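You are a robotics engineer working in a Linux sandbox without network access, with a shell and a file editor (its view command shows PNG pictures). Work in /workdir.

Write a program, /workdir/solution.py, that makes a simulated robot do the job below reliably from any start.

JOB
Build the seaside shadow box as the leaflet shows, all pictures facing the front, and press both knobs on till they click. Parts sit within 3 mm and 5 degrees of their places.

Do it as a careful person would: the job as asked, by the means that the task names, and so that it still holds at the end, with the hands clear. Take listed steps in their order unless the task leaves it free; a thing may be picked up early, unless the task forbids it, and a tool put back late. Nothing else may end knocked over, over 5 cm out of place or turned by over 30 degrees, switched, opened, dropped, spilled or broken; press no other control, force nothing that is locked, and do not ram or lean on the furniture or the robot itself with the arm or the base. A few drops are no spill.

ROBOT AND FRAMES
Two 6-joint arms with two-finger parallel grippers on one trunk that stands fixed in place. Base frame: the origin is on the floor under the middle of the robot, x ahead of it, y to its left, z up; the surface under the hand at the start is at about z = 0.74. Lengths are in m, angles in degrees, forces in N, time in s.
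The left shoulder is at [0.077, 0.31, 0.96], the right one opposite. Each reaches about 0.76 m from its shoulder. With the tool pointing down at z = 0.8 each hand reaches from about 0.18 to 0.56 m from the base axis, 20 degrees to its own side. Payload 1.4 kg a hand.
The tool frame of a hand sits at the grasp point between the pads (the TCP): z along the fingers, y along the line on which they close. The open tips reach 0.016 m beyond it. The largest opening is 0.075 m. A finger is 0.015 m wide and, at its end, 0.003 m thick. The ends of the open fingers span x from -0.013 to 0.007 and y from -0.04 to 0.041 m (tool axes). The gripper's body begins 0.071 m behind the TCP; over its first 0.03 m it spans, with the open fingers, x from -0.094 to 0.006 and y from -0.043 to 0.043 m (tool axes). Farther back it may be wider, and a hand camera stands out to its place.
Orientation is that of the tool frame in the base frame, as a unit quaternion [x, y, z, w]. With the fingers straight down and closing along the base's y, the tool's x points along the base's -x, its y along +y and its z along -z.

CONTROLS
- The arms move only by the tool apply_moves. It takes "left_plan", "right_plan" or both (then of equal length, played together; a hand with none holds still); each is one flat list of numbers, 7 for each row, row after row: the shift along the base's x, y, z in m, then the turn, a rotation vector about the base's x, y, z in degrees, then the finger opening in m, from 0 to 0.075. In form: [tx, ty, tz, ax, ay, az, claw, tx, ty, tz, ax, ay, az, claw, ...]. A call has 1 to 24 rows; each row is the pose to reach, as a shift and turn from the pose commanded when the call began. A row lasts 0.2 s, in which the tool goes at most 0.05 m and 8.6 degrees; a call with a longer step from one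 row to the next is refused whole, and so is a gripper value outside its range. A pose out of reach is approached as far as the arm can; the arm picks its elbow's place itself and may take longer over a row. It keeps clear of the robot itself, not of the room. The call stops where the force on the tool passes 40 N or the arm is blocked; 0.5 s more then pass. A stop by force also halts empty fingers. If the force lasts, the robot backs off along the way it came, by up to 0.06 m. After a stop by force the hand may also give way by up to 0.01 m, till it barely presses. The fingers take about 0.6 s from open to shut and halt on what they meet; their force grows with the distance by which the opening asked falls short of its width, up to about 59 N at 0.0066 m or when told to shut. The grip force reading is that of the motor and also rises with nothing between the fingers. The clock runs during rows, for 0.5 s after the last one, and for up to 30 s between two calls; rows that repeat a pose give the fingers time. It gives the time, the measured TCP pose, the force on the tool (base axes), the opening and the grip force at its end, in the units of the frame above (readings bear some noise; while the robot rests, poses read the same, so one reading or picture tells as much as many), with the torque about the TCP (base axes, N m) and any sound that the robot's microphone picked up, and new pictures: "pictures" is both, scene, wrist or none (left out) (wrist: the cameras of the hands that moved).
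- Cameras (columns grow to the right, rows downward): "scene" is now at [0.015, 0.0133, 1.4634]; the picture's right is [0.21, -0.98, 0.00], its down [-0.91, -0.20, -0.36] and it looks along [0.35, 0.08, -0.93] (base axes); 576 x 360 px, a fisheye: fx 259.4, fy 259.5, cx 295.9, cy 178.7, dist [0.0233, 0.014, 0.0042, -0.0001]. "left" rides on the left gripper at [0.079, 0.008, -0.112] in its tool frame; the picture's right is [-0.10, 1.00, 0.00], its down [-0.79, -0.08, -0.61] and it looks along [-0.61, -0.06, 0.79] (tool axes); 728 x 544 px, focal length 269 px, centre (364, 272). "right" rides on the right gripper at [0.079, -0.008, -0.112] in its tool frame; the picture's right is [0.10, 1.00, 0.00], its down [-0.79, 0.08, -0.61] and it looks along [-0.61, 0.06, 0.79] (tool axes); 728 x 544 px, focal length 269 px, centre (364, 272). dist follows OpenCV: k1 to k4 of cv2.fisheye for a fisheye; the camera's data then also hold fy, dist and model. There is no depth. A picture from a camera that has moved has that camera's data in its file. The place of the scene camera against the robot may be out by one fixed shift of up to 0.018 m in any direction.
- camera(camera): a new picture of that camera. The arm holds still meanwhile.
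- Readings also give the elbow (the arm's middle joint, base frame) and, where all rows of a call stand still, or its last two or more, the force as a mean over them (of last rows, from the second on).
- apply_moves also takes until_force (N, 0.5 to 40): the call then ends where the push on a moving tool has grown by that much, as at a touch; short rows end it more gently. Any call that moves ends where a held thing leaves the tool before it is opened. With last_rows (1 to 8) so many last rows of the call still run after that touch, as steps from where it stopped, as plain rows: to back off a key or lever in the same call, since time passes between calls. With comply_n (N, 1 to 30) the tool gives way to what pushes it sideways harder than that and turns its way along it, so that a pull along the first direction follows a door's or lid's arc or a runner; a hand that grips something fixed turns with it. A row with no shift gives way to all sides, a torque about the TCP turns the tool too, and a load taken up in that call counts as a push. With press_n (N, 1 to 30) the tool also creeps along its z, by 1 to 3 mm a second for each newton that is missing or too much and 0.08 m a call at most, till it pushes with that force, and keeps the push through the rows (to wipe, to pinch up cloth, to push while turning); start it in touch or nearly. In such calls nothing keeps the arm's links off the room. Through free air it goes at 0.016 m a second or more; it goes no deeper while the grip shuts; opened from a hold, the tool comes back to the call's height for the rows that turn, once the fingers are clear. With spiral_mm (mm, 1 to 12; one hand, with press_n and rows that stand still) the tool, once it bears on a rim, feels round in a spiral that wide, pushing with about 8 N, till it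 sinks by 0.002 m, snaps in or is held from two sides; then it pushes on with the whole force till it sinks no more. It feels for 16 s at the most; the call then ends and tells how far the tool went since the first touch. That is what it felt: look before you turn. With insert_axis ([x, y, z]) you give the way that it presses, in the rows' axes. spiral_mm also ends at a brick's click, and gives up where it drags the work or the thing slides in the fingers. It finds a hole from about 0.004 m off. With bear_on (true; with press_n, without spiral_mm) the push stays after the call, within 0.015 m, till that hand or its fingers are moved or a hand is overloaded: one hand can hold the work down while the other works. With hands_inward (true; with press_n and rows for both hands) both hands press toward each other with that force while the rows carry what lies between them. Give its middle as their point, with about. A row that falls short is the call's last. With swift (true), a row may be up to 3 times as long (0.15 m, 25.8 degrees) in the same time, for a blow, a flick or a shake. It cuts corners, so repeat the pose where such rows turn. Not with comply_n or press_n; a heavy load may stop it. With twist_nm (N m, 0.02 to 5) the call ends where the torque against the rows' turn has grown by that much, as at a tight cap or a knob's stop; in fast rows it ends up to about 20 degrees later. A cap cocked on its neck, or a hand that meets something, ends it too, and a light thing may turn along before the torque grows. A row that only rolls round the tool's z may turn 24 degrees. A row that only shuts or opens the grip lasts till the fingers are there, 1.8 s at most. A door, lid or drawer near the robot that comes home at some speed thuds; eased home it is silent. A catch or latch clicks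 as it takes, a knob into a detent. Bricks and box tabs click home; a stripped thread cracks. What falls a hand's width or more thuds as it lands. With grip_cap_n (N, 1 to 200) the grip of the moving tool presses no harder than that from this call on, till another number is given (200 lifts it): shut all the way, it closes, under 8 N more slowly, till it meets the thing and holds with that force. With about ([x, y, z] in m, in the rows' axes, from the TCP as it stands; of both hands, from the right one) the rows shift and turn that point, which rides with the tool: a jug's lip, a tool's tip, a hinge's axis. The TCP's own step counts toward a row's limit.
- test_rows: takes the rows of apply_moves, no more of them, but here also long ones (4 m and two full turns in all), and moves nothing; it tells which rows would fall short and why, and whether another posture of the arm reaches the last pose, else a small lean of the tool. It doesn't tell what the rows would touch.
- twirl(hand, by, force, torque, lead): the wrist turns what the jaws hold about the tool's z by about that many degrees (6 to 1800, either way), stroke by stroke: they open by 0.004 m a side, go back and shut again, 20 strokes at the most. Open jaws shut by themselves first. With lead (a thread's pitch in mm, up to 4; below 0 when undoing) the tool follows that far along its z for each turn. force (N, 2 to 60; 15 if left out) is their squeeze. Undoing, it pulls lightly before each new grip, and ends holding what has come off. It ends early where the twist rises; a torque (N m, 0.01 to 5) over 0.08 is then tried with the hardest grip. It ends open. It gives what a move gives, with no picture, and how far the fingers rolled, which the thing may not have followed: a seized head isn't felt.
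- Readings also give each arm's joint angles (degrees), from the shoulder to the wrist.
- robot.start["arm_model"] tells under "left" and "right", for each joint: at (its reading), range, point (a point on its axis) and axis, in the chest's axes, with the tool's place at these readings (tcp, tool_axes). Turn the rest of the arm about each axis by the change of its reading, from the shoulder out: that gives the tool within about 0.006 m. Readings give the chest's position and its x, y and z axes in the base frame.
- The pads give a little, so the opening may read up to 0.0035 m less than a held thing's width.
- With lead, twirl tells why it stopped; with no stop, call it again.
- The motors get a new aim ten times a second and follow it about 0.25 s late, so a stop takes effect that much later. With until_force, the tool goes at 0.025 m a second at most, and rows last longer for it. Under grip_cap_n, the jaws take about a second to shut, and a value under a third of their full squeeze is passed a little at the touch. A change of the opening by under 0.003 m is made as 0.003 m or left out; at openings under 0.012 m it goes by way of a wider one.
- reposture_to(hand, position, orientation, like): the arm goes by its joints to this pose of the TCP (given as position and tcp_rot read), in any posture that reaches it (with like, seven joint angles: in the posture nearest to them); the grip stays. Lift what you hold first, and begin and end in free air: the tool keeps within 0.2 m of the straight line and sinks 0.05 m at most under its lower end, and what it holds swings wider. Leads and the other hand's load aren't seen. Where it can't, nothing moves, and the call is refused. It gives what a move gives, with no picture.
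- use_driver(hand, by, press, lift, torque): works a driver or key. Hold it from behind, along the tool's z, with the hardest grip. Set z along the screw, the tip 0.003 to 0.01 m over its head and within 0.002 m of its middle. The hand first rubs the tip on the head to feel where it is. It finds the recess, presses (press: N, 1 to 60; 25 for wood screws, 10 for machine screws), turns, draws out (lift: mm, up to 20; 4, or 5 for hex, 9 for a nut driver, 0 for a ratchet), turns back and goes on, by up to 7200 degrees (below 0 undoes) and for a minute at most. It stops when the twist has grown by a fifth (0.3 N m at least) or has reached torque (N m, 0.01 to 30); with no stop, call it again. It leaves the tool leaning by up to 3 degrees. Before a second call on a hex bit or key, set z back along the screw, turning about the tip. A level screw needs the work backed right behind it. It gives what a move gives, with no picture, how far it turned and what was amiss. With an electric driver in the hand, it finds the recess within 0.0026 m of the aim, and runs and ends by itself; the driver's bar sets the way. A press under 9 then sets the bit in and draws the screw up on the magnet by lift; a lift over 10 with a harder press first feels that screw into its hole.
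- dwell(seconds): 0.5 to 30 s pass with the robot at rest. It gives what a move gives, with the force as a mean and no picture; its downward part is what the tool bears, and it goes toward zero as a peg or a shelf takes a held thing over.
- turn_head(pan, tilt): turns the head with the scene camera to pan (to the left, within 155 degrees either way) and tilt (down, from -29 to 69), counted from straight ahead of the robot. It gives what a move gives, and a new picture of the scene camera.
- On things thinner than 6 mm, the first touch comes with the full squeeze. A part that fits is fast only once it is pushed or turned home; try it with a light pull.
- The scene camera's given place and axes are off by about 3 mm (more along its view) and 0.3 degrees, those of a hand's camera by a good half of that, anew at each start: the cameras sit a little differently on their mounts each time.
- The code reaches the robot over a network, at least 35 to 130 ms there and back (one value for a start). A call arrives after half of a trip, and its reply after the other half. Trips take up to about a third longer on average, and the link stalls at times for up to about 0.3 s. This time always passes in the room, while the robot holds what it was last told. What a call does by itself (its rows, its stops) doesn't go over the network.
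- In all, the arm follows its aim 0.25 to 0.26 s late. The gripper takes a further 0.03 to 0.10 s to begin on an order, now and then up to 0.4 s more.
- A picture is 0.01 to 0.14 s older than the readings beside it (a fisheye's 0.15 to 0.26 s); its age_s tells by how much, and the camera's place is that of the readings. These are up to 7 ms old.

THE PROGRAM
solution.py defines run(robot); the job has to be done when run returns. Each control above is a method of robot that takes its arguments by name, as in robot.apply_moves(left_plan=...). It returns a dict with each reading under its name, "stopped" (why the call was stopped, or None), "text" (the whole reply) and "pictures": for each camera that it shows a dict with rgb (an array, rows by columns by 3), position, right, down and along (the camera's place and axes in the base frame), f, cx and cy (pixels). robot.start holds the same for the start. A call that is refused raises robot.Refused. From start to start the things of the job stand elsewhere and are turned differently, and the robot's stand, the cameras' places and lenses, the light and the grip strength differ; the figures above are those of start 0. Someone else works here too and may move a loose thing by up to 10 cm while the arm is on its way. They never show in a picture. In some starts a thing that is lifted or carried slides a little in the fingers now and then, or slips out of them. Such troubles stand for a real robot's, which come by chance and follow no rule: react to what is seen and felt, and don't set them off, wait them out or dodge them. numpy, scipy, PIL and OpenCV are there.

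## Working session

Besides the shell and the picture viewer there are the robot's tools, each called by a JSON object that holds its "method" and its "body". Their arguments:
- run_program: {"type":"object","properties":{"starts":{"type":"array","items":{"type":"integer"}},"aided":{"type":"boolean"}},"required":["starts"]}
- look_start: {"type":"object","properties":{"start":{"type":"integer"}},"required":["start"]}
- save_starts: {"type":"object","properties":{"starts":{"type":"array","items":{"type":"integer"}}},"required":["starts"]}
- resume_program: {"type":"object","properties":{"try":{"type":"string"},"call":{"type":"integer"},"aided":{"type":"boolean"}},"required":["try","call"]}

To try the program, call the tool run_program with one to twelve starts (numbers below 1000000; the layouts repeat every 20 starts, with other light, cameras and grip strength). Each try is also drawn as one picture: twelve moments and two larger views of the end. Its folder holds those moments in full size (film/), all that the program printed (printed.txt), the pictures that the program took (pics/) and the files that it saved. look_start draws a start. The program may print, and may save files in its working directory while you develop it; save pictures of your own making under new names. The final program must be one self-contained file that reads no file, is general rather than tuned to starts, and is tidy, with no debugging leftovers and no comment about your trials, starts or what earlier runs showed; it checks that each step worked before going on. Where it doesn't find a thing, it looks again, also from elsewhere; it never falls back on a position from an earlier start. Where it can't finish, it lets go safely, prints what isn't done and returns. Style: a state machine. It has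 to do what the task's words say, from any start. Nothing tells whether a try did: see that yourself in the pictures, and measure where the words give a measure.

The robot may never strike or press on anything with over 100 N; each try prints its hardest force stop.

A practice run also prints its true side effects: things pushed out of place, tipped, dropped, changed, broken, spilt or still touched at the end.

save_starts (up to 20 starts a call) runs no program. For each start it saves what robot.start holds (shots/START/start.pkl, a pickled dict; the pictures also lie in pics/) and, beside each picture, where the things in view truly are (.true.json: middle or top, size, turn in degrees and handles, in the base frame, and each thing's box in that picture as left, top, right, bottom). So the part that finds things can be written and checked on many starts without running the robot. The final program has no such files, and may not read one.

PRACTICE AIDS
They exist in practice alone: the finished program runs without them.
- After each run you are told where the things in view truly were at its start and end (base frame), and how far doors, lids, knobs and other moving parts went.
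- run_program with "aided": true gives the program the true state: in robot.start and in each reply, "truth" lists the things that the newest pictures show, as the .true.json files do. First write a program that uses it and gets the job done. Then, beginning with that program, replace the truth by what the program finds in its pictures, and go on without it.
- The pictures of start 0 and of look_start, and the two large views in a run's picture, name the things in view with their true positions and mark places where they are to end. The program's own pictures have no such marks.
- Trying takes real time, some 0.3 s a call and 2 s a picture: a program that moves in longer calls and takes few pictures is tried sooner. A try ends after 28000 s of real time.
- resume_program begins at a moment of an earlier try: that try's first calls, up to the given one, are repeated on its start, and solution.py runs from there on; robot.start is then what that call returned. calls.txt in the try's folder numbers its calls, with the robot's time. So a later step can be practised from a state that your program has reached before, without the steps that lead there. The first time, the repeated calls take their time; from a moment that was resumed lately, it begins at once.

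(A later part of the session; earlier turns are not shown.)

```bash
cd /workdir; cat src/70_plan.py
```

```text
# ---------------------------------------------------------------------------
# Planning: grips, where the box should stand, and how to drag it there
# ---------------------------------------------------------------------------
TABLE = Mesh().block((100, 1200), (-900, 900), (640, TABLE_Z / MM), TABLE_COLOUR), np.eye(4)
DECK_EDGE = 0.165  # the trunk's deck overhangs the table up to here
TRUNK = (Mesh().block((-100, DECK_EDGE / MM), (-480, 480), (795, 862), CHARCOAL)
         .block((-60, 50), (-50, 50), (860, 1500), CHARCOAL).block((0, 120), (240, 360), (860, 1020), CHARCOAL)
         .block((0, 120), (-360, -240), (860, 1020), CHARCOAL), np.eye(4))
NEIGHBOURS = Mesh().block((190, 500), (-140, 200), (0, 110), WHITE)
WIDE_GAP, PICK_GAP, RELEASE_GAP, BRUSH, RUN_UP = 24 * MM, 18 * MM, 8.5 * MM, 3 * MM, 45 * MM


def strain(clearance, spare, least=2.0):
    """The cost of a pose with so much clearance and so many degrees to spare; infinite if they are too few."""
    feasible = (np.asarray(clearance) > 1.5 * MM) & (spare > least)
    return np.where(feasible, 0.012 / np.maximum(clearance, MM) + 20 / np.maximum(spare, 1), np.inf)


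def level_poses(x, y, yaw):
    """Poses on the table for arrays of places and headings."""
    x, y, yaw = np.broadcast_arrays(x, y, yaw)
    poses = np.zeros(x.shape + (4, 4))
    poses[..., :3, :3] = spins(np.array([0, 0, 1.0]), np.radians(yaw))
    poses[..., 3] = np.stack([x, y, np.full(x.shape, TABLE_Z), np.ones(x.shape)], -1)
    return poses


def levelled(T):
    return level_poses(T[0, 3], T[1, 3], heading(T))


def with_load(part, held):
    """Probes of the hand and of a part that it holds at a pose."""
    return np.vstack([hand_probes(part.girth()), np.c_[apply(held, part.skin[:, :3]), part.skin[:, 3]]])


def way_in(part, tool, obstacles, held):
    """The clearance on the way down to a tool pose that seats a part, and the height at which that way starts."""
    probes, hand = with_load(part, held), hand_probes(part.thickness + RELEASE_GAP)
    height = part.entry + 0.014
    while height < 0.14 and obstacles.clearance(shift(z=height) @ tool, probes) < 0.014:
        height += 0.007
    return min(obstacles.clearance(shift(z=z) @ tool, hand) for z in np.arange(0, height, 0.02)), height


def apart(first, second):
    """The least gap between two sets of balls."""
    return (np.linalg.norm(first[:, None, :3] - second[:, :3], axis=2) - first[:, 3:] - second[:, 3]).min()


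def camera_ring():
    """Poses all round the origin from which a hand's camera sees it clear of the fingers, and how awkward each is."""
    inward = pose(matrix=np.array([[0, 0, -1], [-1, 0, 0], [0, 1, 0.0]]))
    places = [turn("z", azimuth) @ turn("y", -elevation) @ shift(x=distance) @ inward for azimuth in range(0, 360, 15)
              for elevation in (25, 35, 45, 55, 65, 77) for distance in (0.22, 0.27, 0.32, 0.39)]
    aims = list(itertools.product((0, 30, -30, 60, -60), (0, 27, -27)))
    turned = [turn("z", roll) @ turn("y", pan) @ turn("x", -13 if pan else -19) for roll, pan in aims]
    costs = np.tile(np.abs(aims) @ (1 / 150, 1 / 60), len(places))
    return (np.array(places)[:, None] @ turned).reshape(-1, 4, 4), costs


RING, RING_COSTS = camera_ring()
MID_AIR = np.array([shift(x, 0, z) @ turn("z", azimuth) @ turn("y", lean) @ turn("z", roll - azimuth) @ DOWN
                    for x in (0.33, 0.4, 0.47) for z in (0.92, 0.98) for lean in (15, 35, 55, 75)
                    for azimuth in range(0, 360, 30) for roll in range(0, 360, 20)])


class Floor:
    """How far each place on the table is from the things that stand on it."""
    CELL, CORNER = 0.004, np.array([0.0, -0.9])

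    def __init__(self, items, front):
        free = np.ones((450, 250), np.uint8)
        for mesh, T in items:
            corners = (apply(T, mesh.packed().corners)[:, :2] - self.CORNER) / self.CELL
            cv2.fillConvexPoly(free, cv2.convexHull(np.rint(corners).astype(np.int32)), 0)
        free[:, :int(front / self.CELL)] = 0
        inside = cv2.distanceTransform(1 - free, cv2.DIST_L2, 5)
        self.field = (cv2.distanceTransform(free, cv2.DIST_L2, 5) - inside) * self.CELL

    def clearance(self, thing, poses):
        """The gap round the thing's footprint at each pose."""
        ring = thing.mesh.footprint()[:, :2]
        outline = np.vstack([np.linspace(a, b, 10, endpoint=False) for a, b in zip(ring, np.roll(ring, 1, 0))])
        points = outline @ np.swapaxes(poses[..., :2, :2], -1, -2) + poses[..., None, :2, 3]
        cells = np.clip(np.rint((points - self.CORNER) / self.CELL).astype(int), 0, (249, 449))
        return self.field[cells[..., 1], cells[..., 0]].min(-1)


class Planner:
    """Chooses poses that are within reach and clear of the room."""

    def __init__(self, kit, arms):
        self.kit, self.arms, self.seatings, self.homes = kit, arms, {}, {}

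    def other(self, arm):
        return next(other for other in self.arms.values() if other is not arm)

    def obstacles(self, arm=None, without=()):
        """What a hand has to keep clear of; with an arm given, the other arm too."""
        items = [thing.item() for thing in self.kit.things() if thing not in without] + [TABLE, TRUNK]
        if self.homes:
            items.append((NEIGHBOURS, self.homes[self.kit.boards["right"]]))
        if arm:
            items += self.other(arm).items() + self.other(arm).links()
        return Obstacles(items)

    def front(self):
        """How near to the robot the box may come: the table's edge lies a little before the boards."""
        return max(0.18, np.mean([apply(home, (0, -0.14, 0))[0] for home in self.homes.values()]) - 0.055)

    def floor(self, mover):
        riders = self.kit.with_riders(mover)
        items = [thing.item() for thing in self.kit.things() if thing not in riders]
        return Floor(items, self.front() if mover is self.kit.box else 0)

    def opening(self, part, tool, lift):
        """The opening that leaves the most room on both sides of the fingers, on their way up from a part."""
        obstacles = self.obstacles(without=[part])

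        def tightness(extra):
            hand = hand_probes(part.thickness + extra)
            outside = min(obstacles.clearance(shift(z=z) @ tool, hand) for z in np.linspace(0, lift, 4))
            return 2 / extra + 1 / max(outside, 0.1 * MM)

        return part.thickness + min((RELEASE_GAP, 12 * MM, PICK_GAP, WIDE_GAP), key=tightness)

    def pick_options(self, part, least=2.0, move=np.eye(4), grips=None, side=None):
        """For each grip, the cost of taking the part (moved, if a move is given), the grip to use, and the lift."""
        arm, obstacles, options = self.arms[side or part.side], self.obstacles(without=[part]), []
        if part.parent is arm.tool:
            return [(0.0, inverse(part.local), 0.0)]
        shut, narrow, wide = (hand_probes(part.thickness + extra) for extra in (0, RELEASE_GAP, PICK_GAP))

        def cost_of(tools, spare):
            """Where there is little room the fingers open less, and beside a loose part they may brush a thing."""
            inner = obstacles.clearance(tools[0], shut)
            room = min(inner, *(obstacles.clearance(tool, wide) for tool in tools))
            if room > 6 * MM:
                return strain(room, spare)
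            room = min(inner, *(obstacles.clearance(tool, narrow) for tool in tools))
            return min(2 + strain(room, spare), 12 + strain(room + BRUSH * (part.parent is None), spare))

        usable = {option[0] for option in self.seating(part)} if grips is None else range(len(grips))
        for number, (grip, awkward) in enumerate(grips or part.grips):
            lift = part.lift(grip)
            best = np.inf, grip, lift
            for turned in part.turns * (number in usable):
                tools = [shift(z=z) @ part.pose() @ turned @ grip for z in (0, lift / 2, lift)]
                spare = arm.solve(move @ tools)[1].min()
                if spare > least:
                    best = min(best, (awkward + cost_of(tools, spare), turned @ grip, lift), key=by_first)
            options.append(best)
        return options

    def pick_costs(self, part, least=2.0, move=np.eye(4)):
        return np.array([cost for cost, _, _ in self.pick_options(part, least, move)])

    def seating(self, part, as_held=True):
        """For each grip and turn of the part: its number, the tool's poses in the box (down and up), and the clearance.

        A part in the hand has just the one grip, which may brush what is round it.
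        """
        held = as_held and part.parent is self.arms[part.side].tool
        if held or part not in self.seatings:
            earlier = self.kit.parts[:self.kit.parts.index(part)]
            obstacles = Obstacles([(self.kit.box.mesh, np.eye(4))] + [(other.mesh, other.seat) for other in earlier])
            grips, options = [inverse(part.local)] if held else [grip for grip, _ in part.grips], []
            for (number, grip), turned in itertools.product(enumerate(grips), part.turns):
                tool = part.seat @ turned @ grip
                clearance, height = way_in(part, tool, obstacles, inverse(grip))
                if clearance + BRUSH * held > 1.5 * MM:
                    options.append((number, np.array([tool, shift(z=height) @ tool]), clearance + BRUSH * held))
            if held:
                return options
            self.seatings[part] = options
        return self.seatings[part]

    def build_costs(self, part, picks, boxes, least):
        """The cost of building the part in, for each grip (rows) and each pose of the box (columns).

        Every way of seating it is tried for the last pose, only the best ones for the rest.
        """
        costs = np.full((len(picks), len(boxes)), np.inf)
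        options = sorted(self.seating(part), key=lambda option: picks[option[0]] + 0.012 / option[2])
        least = np.broadcast_to(least, len(boxes))
        for rank, (number, tools, clearance) in enumerate(options):
            if np.isfinite(picks[number]):
                some = slice(0 if rank < 48 else -1, None)
                spare = self.arms[part.side].solve(boxes[some, None] @ tools)[1].min(1)
                cost = picks[number] + strain(clearance, spare, least[some])
                costs[number, some] = np.minimum(costs[number, some], cost)
        return costs

    def seat_option(self, part, held, brush=0.0):
        """The cost, the seat in the box and the height to start from, for a part held at a pose in the hand."""
        arm, obstacles, best = self.arms[part.side], self.obstacles(without=[part]), (np.inf, part.seat, 0)
        for turned in part.turns:
            tool = self.kit.box.pose() @ part.seat @ turned @ inverse(held)
            if arm.solve(tool)[1] > 1:
                clearance, height = way_in(part, tool, obstacles, held)
                cost = strain(clearance + brush, arm.solve([tool, shift(z=height) @ tool])[1].min(), 1)
                best = min(best, (cost, part.seat @ turned, height), key=by_first)
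        return best

    def grip_for(self, part):
        """The best (grip, lift) with which the part can be both taken and built in as things stand, or None."""
        options = self.pick_options(part)
        costs = self.build_costs(part, [cost for cost, _, _ in options], self.kit.box.pose()[None], 3)[:, 0]
        for brush, number in itertools.product((0, BRUSH), np.argsort(costs)[:min(np.isfinite(costs).sum(), 16)]):
            _, grip, lift = options[number]
            if np.isfinite(self.seat_option(part, inverse(grip), brush)[0]):
                return grip, lift
        return None

    def salvage(self, plate):
        """How to take up a fallen plate: the arm, the Hold and the opening. Or None."""
        obstacles, found = self.obstacles(without=[plate]), []
        holds = [Hold(*plate.grips[number]) for number in {option[0] for option in self.seating(plate)}] + plate.holds()
        tools = plate.pose() @ [hold.onset for hold in holds]
        lifted = np.array([shift(z=RUN_UP + hold.droop * plate.height) for hold in holds]) @ tools
        ways = np.stack([tools, tools @ shift(z=-RUN_UP / 2), tools @ shift(z=-RUN_UP), lifted], 1)
        for arm in self.arms.values():
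            spare = arm.solve(ways)[1].min(1)
            for k in np.flatnonzero((spare > 3) & (tools[:, 2, 2] < 0)):
                hold, width = holds[k], holds[k].clasp or plate.thickness
                inner = obstacles.clearance(ways[k, 0], hand_probes(width))
                for play in (6 * MM, 9 * MM, 14 * MM, 20 * MM) * int(inner > -BRUSH):
                    opening = min(width + hold.slack + play, arm.WIDEST)
                    clearance = min(inner, *(obstacles.clearance(T, hand_probes(opening)) for T in ways[k, :3]))
                    cost = hold.awkward + strain(clearance + BRUSH, spare[k]) + 0.03 / (opening - width - hold.slack)
                    found.append((cost, arm, hold, opening))
        tried = []
        for cost, arm, hold, opening in sorted(found, key=by_first):
            if np.isfinite(cost) and len(tried) < 30 and (arm, hold) not in tried:
                tried.append((arm, hold))
                if not hold.clasp or self.meeting(plate, arm, inverse(hold.grip), hold.clasp):
                    return arm, hold, opening
        return None

    def meeting(self, plate, giver, held, width):
        """Where a plate can be passed over in the air: the giver's tool pose and the taker's grip. Or None."""
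        taker, grips, hand = self.other(giver), [], hand_probes(plate.thickness + WIDE_GAP)
        giving = Obstacles(hand_items(inverse(held), width) + hand_items(inverse(held), width + WIDE_GAP / 2))
        for number, tools, seating in self.seating(plate, False):
            grip, awkward = plate.grips[number]
            clearance = min(giving.clearance(grip @ shift(z=-back), hand) for back in (0, 0.03, 0.06))
            seated = strain(seating, taker.solve(self.kit.box.pose() @ tools)[1].min(), 3)
            if clearance > 5 * MM:
                grips.append((awkward + 0.04 / clearance + min(seated, 15), grip))
        middle = np.mean([home[1, 3] for home in self.homes.values()])
        plates = shift(y=middle / 2) @ MID_AIR @ held
        angles, spare = giver.solve(plates @ inverse(held))
        plates, angles, spare = plates[spare > 10], angles[spare > 10], spare[spare > 10]
        obstacles, loaded = self.obstacles(without=[plate]), with_load(plate, held)
        for _, grip in sorted(grips, key=by_first)[:8]:
            ways = plates[:, None] @ [grip, grip @ shift(z=-2 * RUN_UP)]
            others, least = taker.solve(ways)
            least = np.minimum(least.min(1), spare)
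            for k in np.argsort(-least)[:min((least > 10).sum(), 40)]:
                balls, tool = giver.balls(angles[k]), plates[k] @ inverse(held)
                gaps = [obstacles.clearance(tool, loaded), *(obstacles.clearance(T, hand) for T in ways[k])]
                near, far = (taker.balls(joints) for joints in others[k])
                bodies = apart(balls[balls[:, 3] > 0], near[near[:, 3] > 0])
                if min(gaps) > 0.03 and apart(balls, far) > 0.05 and bodies > 0.02:
                    return tool, grip
        return None

    def box_goal(self, parts, inertia=None):
        """A new pose of the box at which as many as can be of the next parts go in with ease, or None.

        With inertia the present pose competes too, by that much cheaper, and None is given if it wins.
        """
        box, here = self.kit.box, self.kit.box.pose()
        middle = np.mean([home[1, 3] for home in self.homes.values()])
        x, y, yaw = (values.ravel() for values in np.meshgrid(
            self.front() + np.arange(0.07, 0.27, 0.01), middle + np.arange(-0.16, 0.17, 0.02), np.arange(0, 360, 7.5)))
        boxes = level_poses(x, y, yaw)
        room, behind = self.floor(box).clearance(box, boxes), Floor([self.kit.leaflet.item()], 0).clearance(box, boxes)
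        effort = np.abs(wrap(yaw - heading(here))) / 60 + 8 * np.hypot(x - here[0, 3], y - here[1, 3])
        free = (room > 0.012) & (behind > 0.035) & (effort > 0.1)
        boxes, total = boxes[free], (effort + 0.06 / np.clip(room, MM, 0.05))[free]
        least = np.full(len(boxes), 4.5)
        if inertia is not None:
            boxes, total, least = np.vstack([boxes, [here]]), np.r_[total, -inertia], np.r_[least, 3]
        for part in parts:
            picks = self.pick_costs(part)
            if np.isinf(picks.min()):
                picks = [3 * awkward for _, awkward in part.grips]
            costs = self.build_costs(part, picks, boxes, least).min(0)
            served = np.isfinite(costs)
            if not served.any():
                if part is parts[0]:
                    return None
                break
            boxes, total, least = boxes[served], (total + 0.4 * costs)[served], least[served]
        goal = boxes[total.argmin()]
        return None if np.array_equal(goal, here) else goal

    def board_goal(self, board, parts):
        """The nearest pose of a board at which its next part, and if can be the rest, are in easy reach; or None."""
        parts = [part for part in parts if part is parts[0] or part.parent is board]
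        room = 0.1 + apply(inverse(self.homes[board]), board.pose()[:3, 3])[1]
        if self.kit.lies_on(board, parts[0].pose()[:3, 3]):
            for wanted, least, pull in itertools.product((parts, parts[:1]), (11, 7), np.arange(0.02, room, 0.01)):
                goal = board.pose() @ shift(y=-pull)
                move = goal @ inverse(board.pose())
                if all(np.isfinite(self.pick_costs(part, least, move).min()) for part in wanted):
                    return goal
        return None

    def track(self, thing, goal):
        """Level poses along which the thing slides to a goal with room around it."""
        start, floor = thing.pose(), self.floor(thing)
        a, b, arc = start[:2, 3], goal[:2, 3], wrap(heading(goal) - heading(start))
        offsets = np.stack(np.meshgrid(*[np.arange(-0.12, 0.121, 0.02)] * 2), -1).reshape(-1, 2)
        vias, shares, best = (a + b) / 2 + offsets, np.linspace(0, 3, 37), (np.inf, None)
        ends = floor.clearance(thing, np.array([start, goal]))
        needed = np.minimum(0.025, np.minimum(ends[0] + 0.015 * shares, ends[1] + 0.015 * shares[::-1]) - 0.004)
        pull = np.interp(shares, range(4), (0, 1, 1, 0))[:, None]
        places = np.where(shares[:, None] < 1.5, a, b) * (1 - pull) + vias[:, None] * pull
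        for first, second in ((0.5, 0.5), (0.25, 0.75), (0, 1), (0, 0.5), (0.5, 1), (0, 0), (1, 1)):
            yaws = heading(start) + arc * np.interp(shares, range(4), (0, first, second, 1))
            poses = level_poses(places[..., 0], places[..., 1], yaws)
            costs = (np.linalg.norm(vias - a, axis=1) + np.linalg.norm(vias - b, axis=1) + 0.1 * np.hypot(*offsets.T)
                     + 20 * np.maximum(needed - floor.clearance(thing, poses), 0).max(1))
            best = min(best, (costs.min(), poses[costs.argmin()]), key=by_first)
        return best[1]

    def haul(self, thing, track):
        """How to drag a thing along as much of a track as can be: arm, grip, thickness, and number of poses."""
        free = [arm for arm in self.arms.values() if arm.opening > 0]
        riders = self.kit.with_riders(thing)
        holds = [(place, thickness, None, 0) for place, thickness in self.kit.handles[thing]]
        holds += [(part.local @ at(x, 0, 70), part.thickness, part, 4) for part in riders[1:]
                  if part.depth == HOLDER_DEPTH * MM for x in (0, 22, -22)]
        if self.kit.lid in riders and thing is self.kit.box:
            holds.append((self.kit.lid.local @ at(0, 0, 15), self.kit.lid.thickness, self.kit.lid, 8))
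        room, best = self.obstacles(without=riders), (np.inf, None)
        for place, thickness, rider, extra in holds:
            own = Obstacles([other.item() for other in riders if other is not rider])
            hand = hand_probes(thickness + PICK_GAP)
            for (grip, awkward), arm in itertools.product(grips_at(place, leans=(0, 20, -20)), free):
                angles, spare = arm.solve(track @ grip)
                spare = np.minimum.accumulate(np.minimum(spare, arm.solve(shift(z=0.035) @ track @ grip)[1]))
                smooth = np.cumprod(np.abs(np.diff(angles, axis=0, prepend=angles[:1])).max(1) < 60) > 0
                count = int(((spare > 3) & smooth).sum())
                if count > 3 and 2 * (len(track) - count) < best[0]:
                    clearance = min([own.clearance(shift(z=z) @ thing.pose() @ grip, hand) for z in (0, 0.02)]
                                    + [room.clearance(T @ grip, hand) - 0.004 for T in track[:count:4]])
                    cost = 2 * (len(track) - count) + extra + awkward + strain(clearance, spare[count - 1])
                    best = min(best, (cost, (arm, grip, thickness, count)), key=by_first)
        return best[1]

    def viewpoints(self, arm, point, costs, company):
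        """Tool poses, the best first, from which a hand's camera sees a point and its arm keeps off some balls.

        costs tells how much each place of the camera's ring is disliked.
        """
        tools = shift(*point) @ RING @ inverse(arm.camera.local)
        angles, spare = arm.solve(tools)
        costs = np.where(spare > 6, costs + RING_COSTS + 4 / np.maximum(spare, 6), np.inf)
        sights = point + np.linspace(0.2, 0.9, 8)[:, None, None] * RING[:, :3, 3]
        hidden = Obstacles([TRUNK]).distances(sights.reshape(-1, 3)).min(0).reshape(len(sights), -1).min(0) < 0.025
        costs, obstacles, hand, used = costs + 3 * hidden, self.obstacles(), hand_probes(arm.opening), set()
        for k in np.argsort(costs)[:np.isfinite(costs).sum()]:
            place = tuple(RING[k, :3, 3].round(3))
            if place not in used and obstacles.clearance(tools[k], hand) > 0.035:
                if apart(arm.balls(angles[k]), company) > 0.06:
                    used.add(place)
                    yield tools[k]

    def overlooks(self, arm, place, distance=0.32, steepness=0.9, dislikes=0):
        """Tool poses for a look down on a place, from about a distance and a sine of elevation."""
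        distances, other = np.linalg.norm(RING[:, :3, 3], axis=1), self.other(arm)
        costs = dislikes + np.abs(distances - distance) / 0.05 + np.abs(RING[:, 2, 3] / distances - steepness) / 0.1
        return self.viewpoints(arm, np.add(place, (0, 0, 0.03)), costs, other.balls(other.joints.angles))

    def lookouts(self, arm, holder, part, seated):
        """Tool poses, the best first, from which a free hand's camera sees the face of a plate in the other hand.

        It is to be seen where it is, and also with the holder's tool at the pose that seats it.
        """
        tools = holder.pose(), seated
        company = np.vstack([holder.balls(angles) for angles in holder.solve(tools)[0]])
        scenery = [thing.item() for thing in self.kit.things() if thing is not part] + holder.links() + [TRUNK]
        point = np.mean([apply(tool @ part.local, (0, 0, part.height / 2)) for tool in tools], 0)
        places = RING[:, :3, 3]
        facing = -places @ part.pose()[:3, 1] / (places ** 2).sum(1)
        costs = -2 * np.maximum(facing, -0.8 * facing) - 4 * np.minimum(arm.outward * places[:, 1], 0.05)

        def merit(tool):
            camera, areas = tool @ arm.camera.local, []
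            for held in tools:
                items = [(part.mesh, held @ part.local), *hand_items(held, holder.width), *hand_items(tool, arm.width)]
                areas.append((render(items + scenery, camera, arm.lens.scaled(0.4), 1)[1] == 0).sum())
            return np.sqrt(areas).sum() * (1 if (camera[:3, 3] - point) @ part.pose()[:3, 1] < 0 else 0.85)

        found = [(merit(tool), tool) for tool in itertools.islice(self.viewpoints(arm, point, costs, company), 8)]
        if apart(arm.balls(arm.joints.angles), company) > 0.05:
            found.append((1.18 * merit(arm.pose()), arm.pose()))
        return [tool for merit, tool in sorted(found, key=lambda pair: -pair[0]) if merit > 0]
```

```bash
cd /workdir; cat src/15_chain.py src/72_fitting.py; cat dev/drop.py; cat dev/dbg.py
```

```text
# ---------------------------------------------------------------------------
# Arm kinematics
# ---------------------------------------------------------------------------
JOINTS = [0, 1, 3, 4, 5, 6]


def spins(axis, radians):
    """Rotation matrices about one axis, one for each angle."""
    K = cross_matrix(axis)
    radians = np.asarray(radians)[..., None, None]
    return np.eye(3) + np.sin(radians) * K + (1 - np.cos(radians)) * (K @ K)


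def swing(axis, a, b):
    """The angle about the axis, in radians, that takes direction a toward direction b."""
    return np.arctan2(np.cross(a, b) @ axis, (a * b).sum(-1) - (a @ axis) * (b @ axis))


class Chain:
    """One arm: a swivel, three parallel hinges, and a wrist whose two axes meet."""

    def __init__(self, start, side):
        model, chest = start["arm_model"][side], pose(start["chest position"], np.array(start["chest axes"]).T)
        self.rest, self.limits = np.array(model["at"])[JOINTS], np.array(model["range"])[JOINTS]
        self.points = apply(chest, model["point"])[JOINTS]
        self.axes = np.array(model["axis"])[JOINTS] @ chest[:3, :3].T
        self.axes /= np.linalg.norm(self.axes, axis=1)[:, None]
        self.tool = chest @ pose(model["tcp"], Rotation.from_matrix(np.array(model["tool_axes"]).T).as_matrix())
        self.wrist = self.points[5] + self.axes[5] * ((self.points[4] - self.points[5]) @ self.axes[5])

    def forward(self, angles):
        """The tool's pose, each joint's place, and the tool's step (own frame) for a radian of each joint."""
        T, places, axes = np.eye(4), [], []
        for point, axis, angle in zip(self.points, self.axes, np.radians(angles - self.rest)):
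            places.append(apply(T, point))
            axes.append(T[:3, :3] @ axis)
            R = rotation(axis * angle)
            T = T @ pose(point - R @ point, R)
        T, places, axes = T @ self.tool, np.array(places), np.array(axes)
        return T, places, np.vstack([(np.cross(axes, T[:3, 3] - places) @ T[:3, :3]).T, (axes @ T[:3, :3]).T])

    def to_wrist(self, poses):
        """The way from the swivel to the wrist, at tool poses."""
        return poses[..., :3, :3] @ apply(inverse(self.tool), self.wrist) + poses[..., :3, 3] - self.points[0]

    def radius(self, poses):
        """How far the wrist is from the swivel's axis, near which the arm cannot be steered."""
        return np.linalg.norm(self.to_wrist(poses)[..., :2], axis=-1)

    def solve(self, poses, offsets=0.0):
        """Joint angles (less offsets) for tool poses, and the degrees to spare (below 0: out of reach)."""
        poses = np.asarray(poses)
        swivel, hinge, _, _, bend, roll = self.axes
        base, shoulder, elbow, knuckle = self.points[:4]
        wrist = self.to_wrist(poses)
        first = swing(swivel, self.wrist - base, wrist)
        back = spins(swivel, -first)
        rest = back @ poses[..., :3, :3] @ self.tool[:3, :3].T
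        pointing = rest @ roll
        a, b = hinge @ roll, hinge @ np.cross(bend, roll)
        fifth = np.sign(b) * (np.arcsin(np.clip(pointing @ hinge, -1, 1)) - np.arcsin(a))
        pitch = swing(hinge, spins(bend, fifth) @ roll, pointing)
        sixth = swing(roll, bend, spins(bend, -fifth) @ spins(hinge, -pitch) @ rest @ bend)
        span = (back @ wrist[..., None])[..., 0] + base - spins(hinge, pitch) @ (self.wrist - knuckle) - shoulder
        upper, fore = elbow - shoulder, knuckle - elbow
        sizes = np.linalg.norm(upper), np.linalg.norm(fore)
        cosine = ((span ** 2).sum(-1) - sizes[0] ** 2 - sizes[1] ** 2) / (2 * sizes[0] * sizes[1])
        third = np.arccos(np.clip(cosine, -1, 1)) - swing(hinge, upper, fore)
        second = swing(hinge, upper + spins(hinge, third) @ fore, span)
        angles = np.stack([first, second, third, pitch - second - third, fifth, sixth], -1)
        middle, half = self.limits.mean(1), np.ptp(self.limits, axis=1) / 2
        away = wrap(self.rest + np.degrees(angles) - offsets - middle)
        spare = (half - np.maximum(np.abs(away), np.abs(away + offsets))).min(-1)
        return middle + away, np.minimum(spare, np.minimum((0.97 - cosine) * 100, (self.radius(poses) - 0.13) * 200))


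# ---------------------------------------------------------------------------
# Lowering a held part into a slot or onto pins
# ---------------------------------------------------------------------------
class Fitting:
    """A held part's way down to a seat on a base. It meets the base at the height entry and starts at hover."""
    # Presses, each as newtons down and newtons of sway, for a part that is caught at the mouth or farther in.
    AT_MOUTH = ((2, 0.6), (2, 1.3), (3, 2.0), (4, 2.4))
    INSIDE = (None, (3, 0.0), (5, 1.0), (8, 1.5), (11, 1.5))
    MOUTH, GIVE = 4.5 * MM, 0.25 * MM

    def __init__(self, arm, part, base, seat, entry, hover):
        self.arm, self.part, self.base, self.seat, self.entry, self.hover = arm, part, base, seat, entry, hover

    def aim(self, height, offset=(0, 0)):
        """The tool's pose that holds the part that high above the seat, and so many mm beside it."""
        return shift(z=height) @ self.base.pose() @ self.seat @ at(*offset) @ inverse(self.part.local)

    def foot(self):
        return self.part.local[:3, 3]

    def errors(self):
        """How far each corner of the part's sole is from its place."""
        return apply(inverse(self.base.pose() @ self.seat) @ self.part.pose(), self.part.sole) - self.part.sole

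    def height(self):
        return self.errors()[:, 2].mean()

    def astray(self):
        return np.abs(self.errors()[:, :2]).max()

    def guided(self):
        """Whether a panel is so far down between the posts that it runs in their grooves."""
        return self.entry > 0.05 and self.height() < self.entry - 0.03

    def engaged(self):
        """Whether the part is well down in its slot or on its pins, and not beside them."""
        errors = self.errors()
        beside = self.astray() > 3.5 * MM or (self.part.upright and abs(errors[:, 1].mean()) > 2 * MM)
        return self.guided() or (errors[:, 2].max() < self.entry - self.MOUTH and not beside)

    def seated(self):
        return self.engaged() and self.height() < self.part.short

    def approach(self):
        """Brings the part to just above the mouth, from below or from above."""
        arm, near = self.arm, self.entry + 6 * MM
        if self.height() < near:
            arm.rise(near - self.errors()[:, 2].min(), pace=0.005)
        else:
            arm.settle(self.aim(self.hover), self.foot(), sigmas((2, 2, 6), 1.5), 3)
            if np.abs(arm.error(self.aim(self.hover), self.foot())[0][:3]).max() > 0.012:
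                raise Trouble(f"something is in the way of the {self.part.name}")
            arm.glide([self.aim(near)], pace=0.006)

    def enter(self, offset):
        """Lines the part up finely and sets it into the mouth."""
        self.arm.settle(self.aim(self.entry + 4 * MM, offset), self.foot(), self.part.tolerance, 6)
        self.arm.step_to(self.aim(self.entry - 3 * MM, offset), self.foot(), self.part.tolerance, free=False)

    def lower(self, offset):
        """Lowers the part step by step. Where it catches it is pressed, gently at first, and worked about."""
        lowest, stalls = self.height(), 0
        while lowest > 0.5 * MM and (self.guided() or self.astray() < 5 * MM):
            inside = lowest < self.entry - self.MOUTH
            presses = self.INSIDE[:2 if lowest < self.part.short + 0.5 * MM else None] if inside else self.AT_MOUTH
            if stalls >= len(presses):
                break
            if presses[stalls]:
                self.arm.push(self.aim(lowest, (0, 0) if inside else offset), self.foot(), *presses[stalls])
                reached = self.height() + self.GIVE * presses[stalls][0]
            else:
                goal = self.aim(lowest - (0.015 if lowest > 0.018 else 0.006))
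                self.arm.step_to(goal, self.foot(), self.part.tolerance * (1, 1, 0.4, 1, 1, 1), free=False)
                reached = self.height()
            lowest, stalls = (reached, 0) if reached < lowest - 1.5 * MM else (lowest, stalls + 1)
        self.arm.relax()

    def square(self):
        """Stands a seated plate upright in the play of its socket, by turning it about its foot."""
        beside = self.part.pose()[:3, 3] - (self.base.pose() @ self.seat)[:3, 3]
        self.arm.settle(shift(*beside) @ self.aim(0), self.foot(), sigmas(3, (0.5, 3, 3)), 3, free=False)

    def cage(self, upright):
        """Lets a standing plate come to rest between barely open fingers. upright is the tool's pose on the base."""
        self.arm.jaws(self.part.thickness + 2.5 * MM)
        self.arm.settle(self.base.pose() @ upright, PINCH, sigmas((3, 0.5, 3), 1.5), 3)
        self.arm.jaws(self.arm.opening)




# ---- development: fault injection (opens the fingers during a carry) ----
RNG = np.random.default_rng(); ARMED = []; OPEN_LAST = [0]; DROPPED = []
DROP_PARTS = lambda job, part: part.upright and part not in job.kit.cutouts; DROPS = 1; MOST_TIME = 1900
_getattr = Spy.__getattr__
def _spy(s, name):
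    f = _getattr(s, name)
    def call(**k):
        if name == "apply_moves" and OPEN_LAST[0]:
            key = next(x for x in k if x.endswith("_plan")); plan = np.reshape(k[key], (-1, 7)); plan[-OPEN_LAST[0]:, 6] = 0.012
            k[key] = plan.ravel().tolist(); OPEN_LAST[0] = 0
        return f(**k)
    return call
Spy.__getattr__ = _spy
_send = Arm.send
def _send2(arm, commands, *a, **k):
    if ARMED and arm is ARMED[0] and len(commands) > 3:
        ARMED.clear(); share = RNG.uniform(0.1, 0.85); n = max(3, int(share * len(commands)))
        if n > 12: _send(arm, commands[:n - 6], rest=0); commands, n = commands[n - 6:], 6
        OPEN_LAST[0] = 2
        _send(arm, commands[:n], rest=0); arm.note(arm.robot.dwell(seconds=1.0))
        part = JOB[0].held(); log("DROP", part.name, "share %.2f" % share, f3(part.pose()[:3, 3], 1, 3)); DROPPED.append(part)
        raise Trouble("injected drop")
    return _send(arm, commands, *a, **k)
Arm.send = _send2
_carry = Job.carry
def _carry2(job):
    part = job.held()
    if DROPPED.count(part) < DROPS and DROP_PARTS(job, part): ARMED[:] = [job.arms[part.side]]
    return _carry(job)
Job.carry = _carry2
def truth_of(part):
    c = [t for t in TRUTH.get("now", []) if t["name"] == TNAME.get(part.name, part.name)]
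    return min(c, key=lambda t: np.linalg.norm(part.pose()[:2, 3] - t["centre"][:2]) - (t["tilt"] > 10), default=None)

_give_up = Job.give_up
def _give_up2(job):
    part = job.todo[0]
    log("GIVEUP", part.name, truth_of(part))
    if part not in DROPPED or part is job.kit.pane: return _give_up(job)
    _give_up(job); job.todo.remove(part); job.states = job.troubles = 0
    if part in job.kit.unknown: job.kit.unknown.remove(part)
    job.belief.put(part, job.kit.leaflet, shift(z=-0.5), IN_SLOT)
    return job.choose
Job.give_up = _give_up2
_tick = Job.tick_off
def _tick2(job, place):
    if job.fitting.part in DROPPED: log("RECOVERED", job.fitting.part.name, vs_truth(job.fitting.part))
    if job.fitting.part is job.kit.pane: raise KeyboardInterrupt
    return _tick(job, place)
Job.tick_off = _tick2
_rummage = Job.rummage
def _rummage2(job):
    log("FELL", job.todo[0].name, truth_of(job.todo[0]))
    return _rummage(job)
Job.rummage = _rummage2

wrap_method(Job, "choose", None, lambda j: (_ for _ in ()).throw(KeyboardInterrupt) if time.time() - T0 > MOST_TIME else None)
_recover = Job.recover
def _recover2(job):
    if any(x in LAST[0] for x in ("cannot be gripped", "the dropped")): job.troubles = 6
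    return _recover(job)
Job.recover = _recover2
LAST = [""]
def _t2(self, *a): _t(self, *a); LAST[0] = a[0]
Trouble.__init__ = _t2
_fit_lean = Crew.fit_lean
Crew.fit_lean = lambda j, v, c: None if c.parent is j.kit.leaflet else _fit_lean(j, v, c)


# ---- development logging (not part of the final program) ----
import pickle, time, traceback
np.set_printoptions(precision=1, suppress=True, linewidth=200)
LOG = open("log.txt", "w"); SNAPS = []; CALLS = [0]; TRUTH = {}; T0 = time.time(); STATES = []
def log(*a):
    LOG.write("%4d %4.0f " % (CALLS[0], time.time() - T0) + " ".join(str(x) for x in a) + "\n"); LOG.flush()
def f3(v, k=1000, n=1): return "(" + " ".join("%.*f" % (n, x * k) for x in v) + ")"
def f6(s): return f3(s[:3]) + f3(np.degrees(s[3:]), 1)
TNAME = {"box": "shadow box frame", "surf": "surf cutout", "beach huts": "beach hut cutout", "boat": "boat cutout", "wave": "wave cutout", "pier": "pier cutout", "lighthouse": "lighthouse cutout", "big wheel": "big wheel cutout", "left side panel": "striped side panel", "right side panel": "striped side panel", "sky": "sky panel", "pane": "clear pane", "front knob": "corner knob", "back knob": "corner knob"}
def vs_truth(thing):
    c = [t for t in TRUTH.get("now", []) if t["name"] == TNAME.get(thing.name, thing.name)]
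    if not c: return ""
    k = thing.mesh.packed().corners; p = apply(thing.pose(), (k.min(0) + k.max(0)) / 2)
    t = min(c, key=lambda t: np.linalg.norm(p - t["centre"]))
    return "err" + f3(p - t["centre"], 1000, 0) + " y%.1f t%.0f/%d" % (wrap(heading(thing.pose()) - t["yaw"], 180), tilt(thing.pose()), t["tilt"])
class Spy:
    def __init__(s, robot): s.r = robot; s.start = robot.start; s.Refused = robot.Refused
    def __getattr__(s, name):
        f = getattr(s.r, name)
        def call(**k):
            rep = f(**k); CALLS[0] += 1
            if "left_contact_force" in rep: TRUTH["reply"] = {k: v for k, v in rep.items() if k != "pictures"}
            if rep.get("pictures") and "truth" in rep: TRUTH["now"] = rep["truth"]
            extra = [l for l in rep.get("text", "").split("\n") if not l.startswith(("left_", "right_", "time", "chest", "head", "left joints", "right joints", "stops so", "taken"))]
            if any(extra): log("   TEXT", extra)
            if rep.get("pictures"): TRUTH["shot"] = {c: {k: v for k, v in p.items() if k != "rgb"} for c, p in rep["pictures"].items()}
            return rep
        return call
def snapshot(job):
    b = job.belief; idx = {id(t): i for i, t in enumerate(b.things)}
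    return dict(spread=b.spread.copy(), things=[{k: (idx.get(id(v)) if k == "parent" else v) for k, v in vars(t).items() if k in ("parent", "local", "offsets", "reading", "angles", "places", "slopes", "side", "clasp")} for t in b.things],
                unknown=[idx[id(t)] for t in job.kit.unknown], eyes=[a.side for a in job.eyes], borrowed={idx[id(t)]: v for t, v in job.borrowed.items()}, holders={idx[id(p)]: p.holder for p in job.kit.parts}, fitting=job.fitting and (job.fitting.arm.side, idx[id(job.fitting.part)], idx[id(job.fitting.base)], job.fitting.seat, job.fitting.entry, job.fitting.hover), todo=[idx[id(t)] for t in job.todo], homes={idx[id(t)]: v for t, v in job.plan.homes.items()},
                arms={s: {k: v for k, v in vars(a).items() if k in ("mount", "command", "opening", "width", "sag", "friction", "clicks")} for s, a in job.arms.items()},
                job={k: v for k, v in vars(job).items() if isinstance(v, (int, float, tuple, np.ndarray, str)) or v is None}, mover=idx.get(id(job.mover)), part=idx.get(id(job.part)), pinched=[idx[id(t)] for t in job.pinched], call=CALLS[0])
def unsnap(job, s):
    b = job.belief; b.spread = s["spread"].copy()
    for t, v in zip(b.things, s["things"]):
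        vars(t).update(v); t.parent = None if v["parent"] is None else b.things[v["parent"]]
    job.eyes = [job.arms[k] for k in s["eyes"]]; job.borrowed = {b.things[i]: v for i, v in s["borrowed"].items()}
    for i, v in s["holders"].items(): b.things[i].holder = v
    f = s["fitting"]
    job.kit.unknown[:] = [b.things[i] for i in s["unknown"]]; job.todo = [b.things[i] for i in s["todo"]]
    job.plan.homes = {b.things[i]: v for i, v in s["homes"].items()}
    for k, a in job.arms.items(): vars(a).update(s["arms"][k])
    vars(job).update(s["job"]); job.mover = None if s["mover"] is None else b.things[s["mover"]]
    job.part = None if s.get("part") is None else b.things[s["part"]]; job.pinched = [b.things[i] for i in s.get("pinched", [])]
    job.fitting = f and Fitting(job.arms[f[0]], b.things[f[1]], b.things[f[2]], *f[3:])
def wrap_method(cls, name, after=None, before=None):
    f = getattr(cls, name)
    def g(self, *a, **k):
        c = before(self, *a, **k) if before else None
        r = f(self, *a, **k)
        if after: after(self, r, c, *a, **k)
        return r
    g.__name__ = name; setattr(cls, name, g)
JOB = []
def post_snap(job, view, c, *a):
    s = snapshot(job); s.update(shot=TRUTH.get("shot"), steps=[], truth=TRUTH.get("now")); SNAPS.append(s)
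wrap_method(Crew, "snap", post_snap); wrap_method(Crew, "overview", post_snap)
def relative(view, t): return inverse(view.camera.parent.pose()) @ t.pose() if view.camera.parent else t.pose()
def who(view): return "look#%d%s" % (len(SNAPS) - 1, list(SNAPS[-1]["shot"])[0][0].upper())
STUDIES = []
wrap_method(Crew, "study", lambda j, m, c, *a, **k: STUDIES.append(m))
def pre_locate(job, view, anchor, without=None):
    STUDIES.clear(); SNAPS[-1]["steps"].append(("locate", anchor.name, without and without.name)); return relative(view, anchor), view.doubt(anchor)
def post_locate(job, r, c, view, t, without=None):
    m = STUDIES[-1]
    log("  " + who(view), t.name, "" if r else "LOST", "/".join("%d:%.2f:%.2f" % (x[t].count, x[t].share, overall(x)) for x in STUDIES), "d%.1f" % c[1], f6(step_of(inverse(c[0]) @ relative(view, t))), vs_truth(t),
        "BAD:" + ",".join("%s %d:%.2f" % (o.name, x.count, x.share) for o, x in m.items() if x.missing) if any(x.missing for x in m.values()) else "")
wrap_method(Crew, "locate", post_locate, pre_locate)
def pre_spot(job, view, t):
    SNAPS[-1]["steps"].append(("spot", t.name)); return relative(view, t), view.doubt(t)
def state_of(j):
    f = j.fitting
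    return f6(step_of(inverse(f.base.pose() @ f.seat) @ f.part.pose())) if f and j.todo and f.part is j.todo[0] else ""
def post_spot(job, m, c, view, t):
    log("    spot", t.name, "%d:%.2f d%.1f" % (m.count, m.share, c[1]), f6(step_of(inverse(c[0]) @ relative(view, t))), vs_truth(t), "=>", state_of(job))
wrap_method(Crew, "spot", post_spot, pre_spot)
wrap_method(Kit, "seek", lambda s, r, c, view, thing, *a: log("  seek", thing.name, r, f3(thing.pose()[:3, 3], 1, 3), "%.0f" % heading(thing.pose()), vs_truth(thing)))
def post_settle(a, r, c, goal, point, *x, **k): log("  settle", CALLS[0] - c[0], c[1], "->", f6(a.error(goal, point)[0]))
wrap_method(Arm, "settle", post_settle, lambda a, goal, point, *x, **k: (CALLS[0], f6(a.error(goal, point)[0])))
def forces(a):
    r = TRUTH["reply"]; return "F" + f3(r.get(a.side + "_mean force", r[a.side + "_contact_force"]), 1) + " T" + f3(r[a.side + "_wrist_torque"], 1, 2)
wrap_method(Arm, "jaws", lambda a, r, c, *x, **k: log("  jaws %.1f" % (a.width * 1000), f6(step_of(inverse(c) @ a.pose())), forces(a)), lambda a, *x, **k: a.pose())
wrap_method(Arm, "push", lambda a, r, c, g, p, *x: log("   push", x, state_of(JOB[0]), forces(a)))
wrap_method(Arm, "relax", lambda a, r, c: log("   relax", state_of(JOB[0]), forces(a)))
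wrap_method(Arm, "glide", lambda a, r, c, poses, **k: log("  glide", f6(a.error(poses[-1], (0, 0, 0))[0]), "w%.1f" % (a.width * 1000), forces(a)))
wrap_method(Arm, "step_to", lambda a, r, c, *x, **k: k.get("free") is False and log("   down", state_of(JOB[0]), forces(a)))
DRIVES = []
wrap_method(Arm, "drive", lambda a, r, c, path, **k: DRIVES.append(dict(side=a.side, start=c[0], goal=path[-1], n=len(path), end=a.joints.angles, cmd=a.chain.solve(a.command)[0], sag=c[1], friction=c[2], free=k.get("free", True))), lambda a, *x, **k: (a.joints.angles, a.sag, a.friction))
wrap_method(Crew, "find_fingers", lambda j, r, c, a, v: log("  fingers", r, f6(step_of(inverse(a.mount) @ a.camera.local))))
wrap_method(Crew, "reach", lambda j, r, c, a, goal, *x: log("  reach", a.side, f3(goal[:3, 3], 1, 3), *([f6(a.error(goal, (0, 0, 0))[0]), "q", f3(a.joints.angles, 1, 0), "off", f3(a.joints.offsets, 1), "w%.1f" % (a.width * 1000)] if r else ["NO WAY"])))
wrap_method(Fitting, "lower", lambda f, r, c, o: log("  lowered", o, "h%.1f" % (f.height() * 1000)))
def pre_lean(job, view, t):
    SNAPS[-1]["steps"].append(("fit_lean", t.name))
wrap_method(Crew, "fit_lean", lambda j, r, c, v, t: log("    lean", t.name, f6(step_of(inverse(t.seat) @ t.local)), vs_truth(t)), pre_lean)
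wrap_method(Arm, "__init__", lambda a, r, c, *x: setattr(a, "mount", a.camera.local))
wrap_method(Arm, "tow", lambda a, r, c, track, held, sole: log("  towed", f6(step_of(inverse(track[-1]) @ a.pose() @ inverse(held)))))
def pose_of(p): return "%s at %s yaw%.0f tilt%.0f %s" % (p.name, f3(apply(p.pose(), p.middle), 1, 3), heading(p.pose()), tilt(p.pose()), vs_truth(p))
def post_rum(h, r, c, v):
    T = h.best[1] if hasattr(h, "best") else h.leads[0][0]; p = Thing(h.plate.name, h.plate.mesh, None, T); p.middle = h.plate.middle
    log("    rummage", r is not None, "%.1f/%d" % h.best[::2] if hasattr(h, "best") else "", pose_of(p), "%.0fs" % (time.time() - c))
wrap_method(Hunt, "take", post_rum, lambda *a: time.time())
def post_salv(pl, r, c, p): log("    salvage", r and (r[0].side, f3(apply(r[1].grip, PINCH), 1000, 0), "z" + f3(r[1].grip[:3, 2], 1, 2), "clasp", r[1].clasp, "skew %.0f" % np.degrees(np.arctan(r[1].droop)), "open %.3f" % r[2]), "%.0fs" % (time.time() - c))
wrap_method(Planner, "salvage", post_salv, lambda *a: time.time())
wrap_method(Planner, "meeting", lambda pl, r, c, p, *a: log("    meeting", r and (f3(r[0][:3, 3], 1, 3), "z" + f3(r[0][:3, 2], 1, 2), "grip", f3(apply(r[1], PINCH), 1000, 0), "z" + f3(r[1][:3, 2], 1, 2)), "%.0fs" % (time.time() - c)), lambda *a: time.time())
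def post_face(j, r, c, g, t): log("    face_off", f6(step_of(inverse(c) @ inverse(t.pose()) @ j.held().pose())), pose_of(j.held()))
wrap_method(Crew, "face_off", post_face, lambda j, g, t: inverse(t.pose()) @ j.held().pose())
def pre_state(name):
    def f(j):
        s = snapshot(j); s["state"] = name; STATES.append(s); p = j.todo[0] if j.todo else None; x = ""
        if name == "pick": x = "x%.0f lean%.0f yaw%.0f" % (apply(j.grip, PINCH)[0] * 1000, np.degrees(np.arcsin(j.grip[2, 0])), heading(j.grip))
        if name == "drag": x = "%s %s %.0f -> %s %.0f" % (j.mover.name, f3(j.mover.pose()[:2, 3], 1, 3), heading(j.mover.pose()), f3(j.goal[:2, 3], 1, 3), heading(j.goal))
        if name == "insert": x = "in hand " + f6(step_of(shift(*-PINCH) @ p.local @ j.grip @ shift(*PINCH))) + " eyes %d" % len(j.eyes)
        if name == "pick": p = j.part
        if name not in ("choose", "prepare"): log("STATE", name, p.name if p else "", x)
        if STOP_AT and (name, p.name if p else "") == STOP_AT: raise KeyboardInterrupt
    return f
STOP_AT = None; RESUME = None
for n in [n for n in "survey calibrate choose arrange prepare make_way drag pick rummage retrieve hand_over carry put_back insert press poke release inspect review straighten tidy give_up recover".split() if hasattr(Job, n)]:
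    wrap_method(Job, n, None, pre_state(n))
_init = Trouble.__init__
def _t(self, *a): _init(self, *a); log("TROUBLE", *a)
Trouble.__init__ = _t
def run(robot):
    spy = Spy(robot)
    if RESUME:
        spy.start = pickle.loads(__import__("base64").b64decode(RESUME))["start"]
        for p in spy.start["pictures"].values(): p["rgb"] = np.zeros((544, 728, 3), np.uint8)
    job = Job(spy); JOB.append(job)
    try:
        if RESUME:
            s = pickle.loads(__import__("base64").b64decode(RESUME)); unsnap(job, s); CALLS[0] = s["call"]
            job.survey = lambda: getattr(job, s["state"])
        job.run()
    except KeyboardInterrupt: pass
    except Exception: log(traceback.format_exc()); print(traceback.format_exc()[-600:])
    finally:
        log("END todo", [p.name for p in job.todo]); print("left:", len(job.todo), "real %.0f s" % (time.time() - T0))
        pickle.dump(dict(drives=DRIVES, looks=SNAPS, states=STATES, start={k: v for k, v in spy.start.items() if k != "pictures"}), open("snaps.pkl", "wb"))
```

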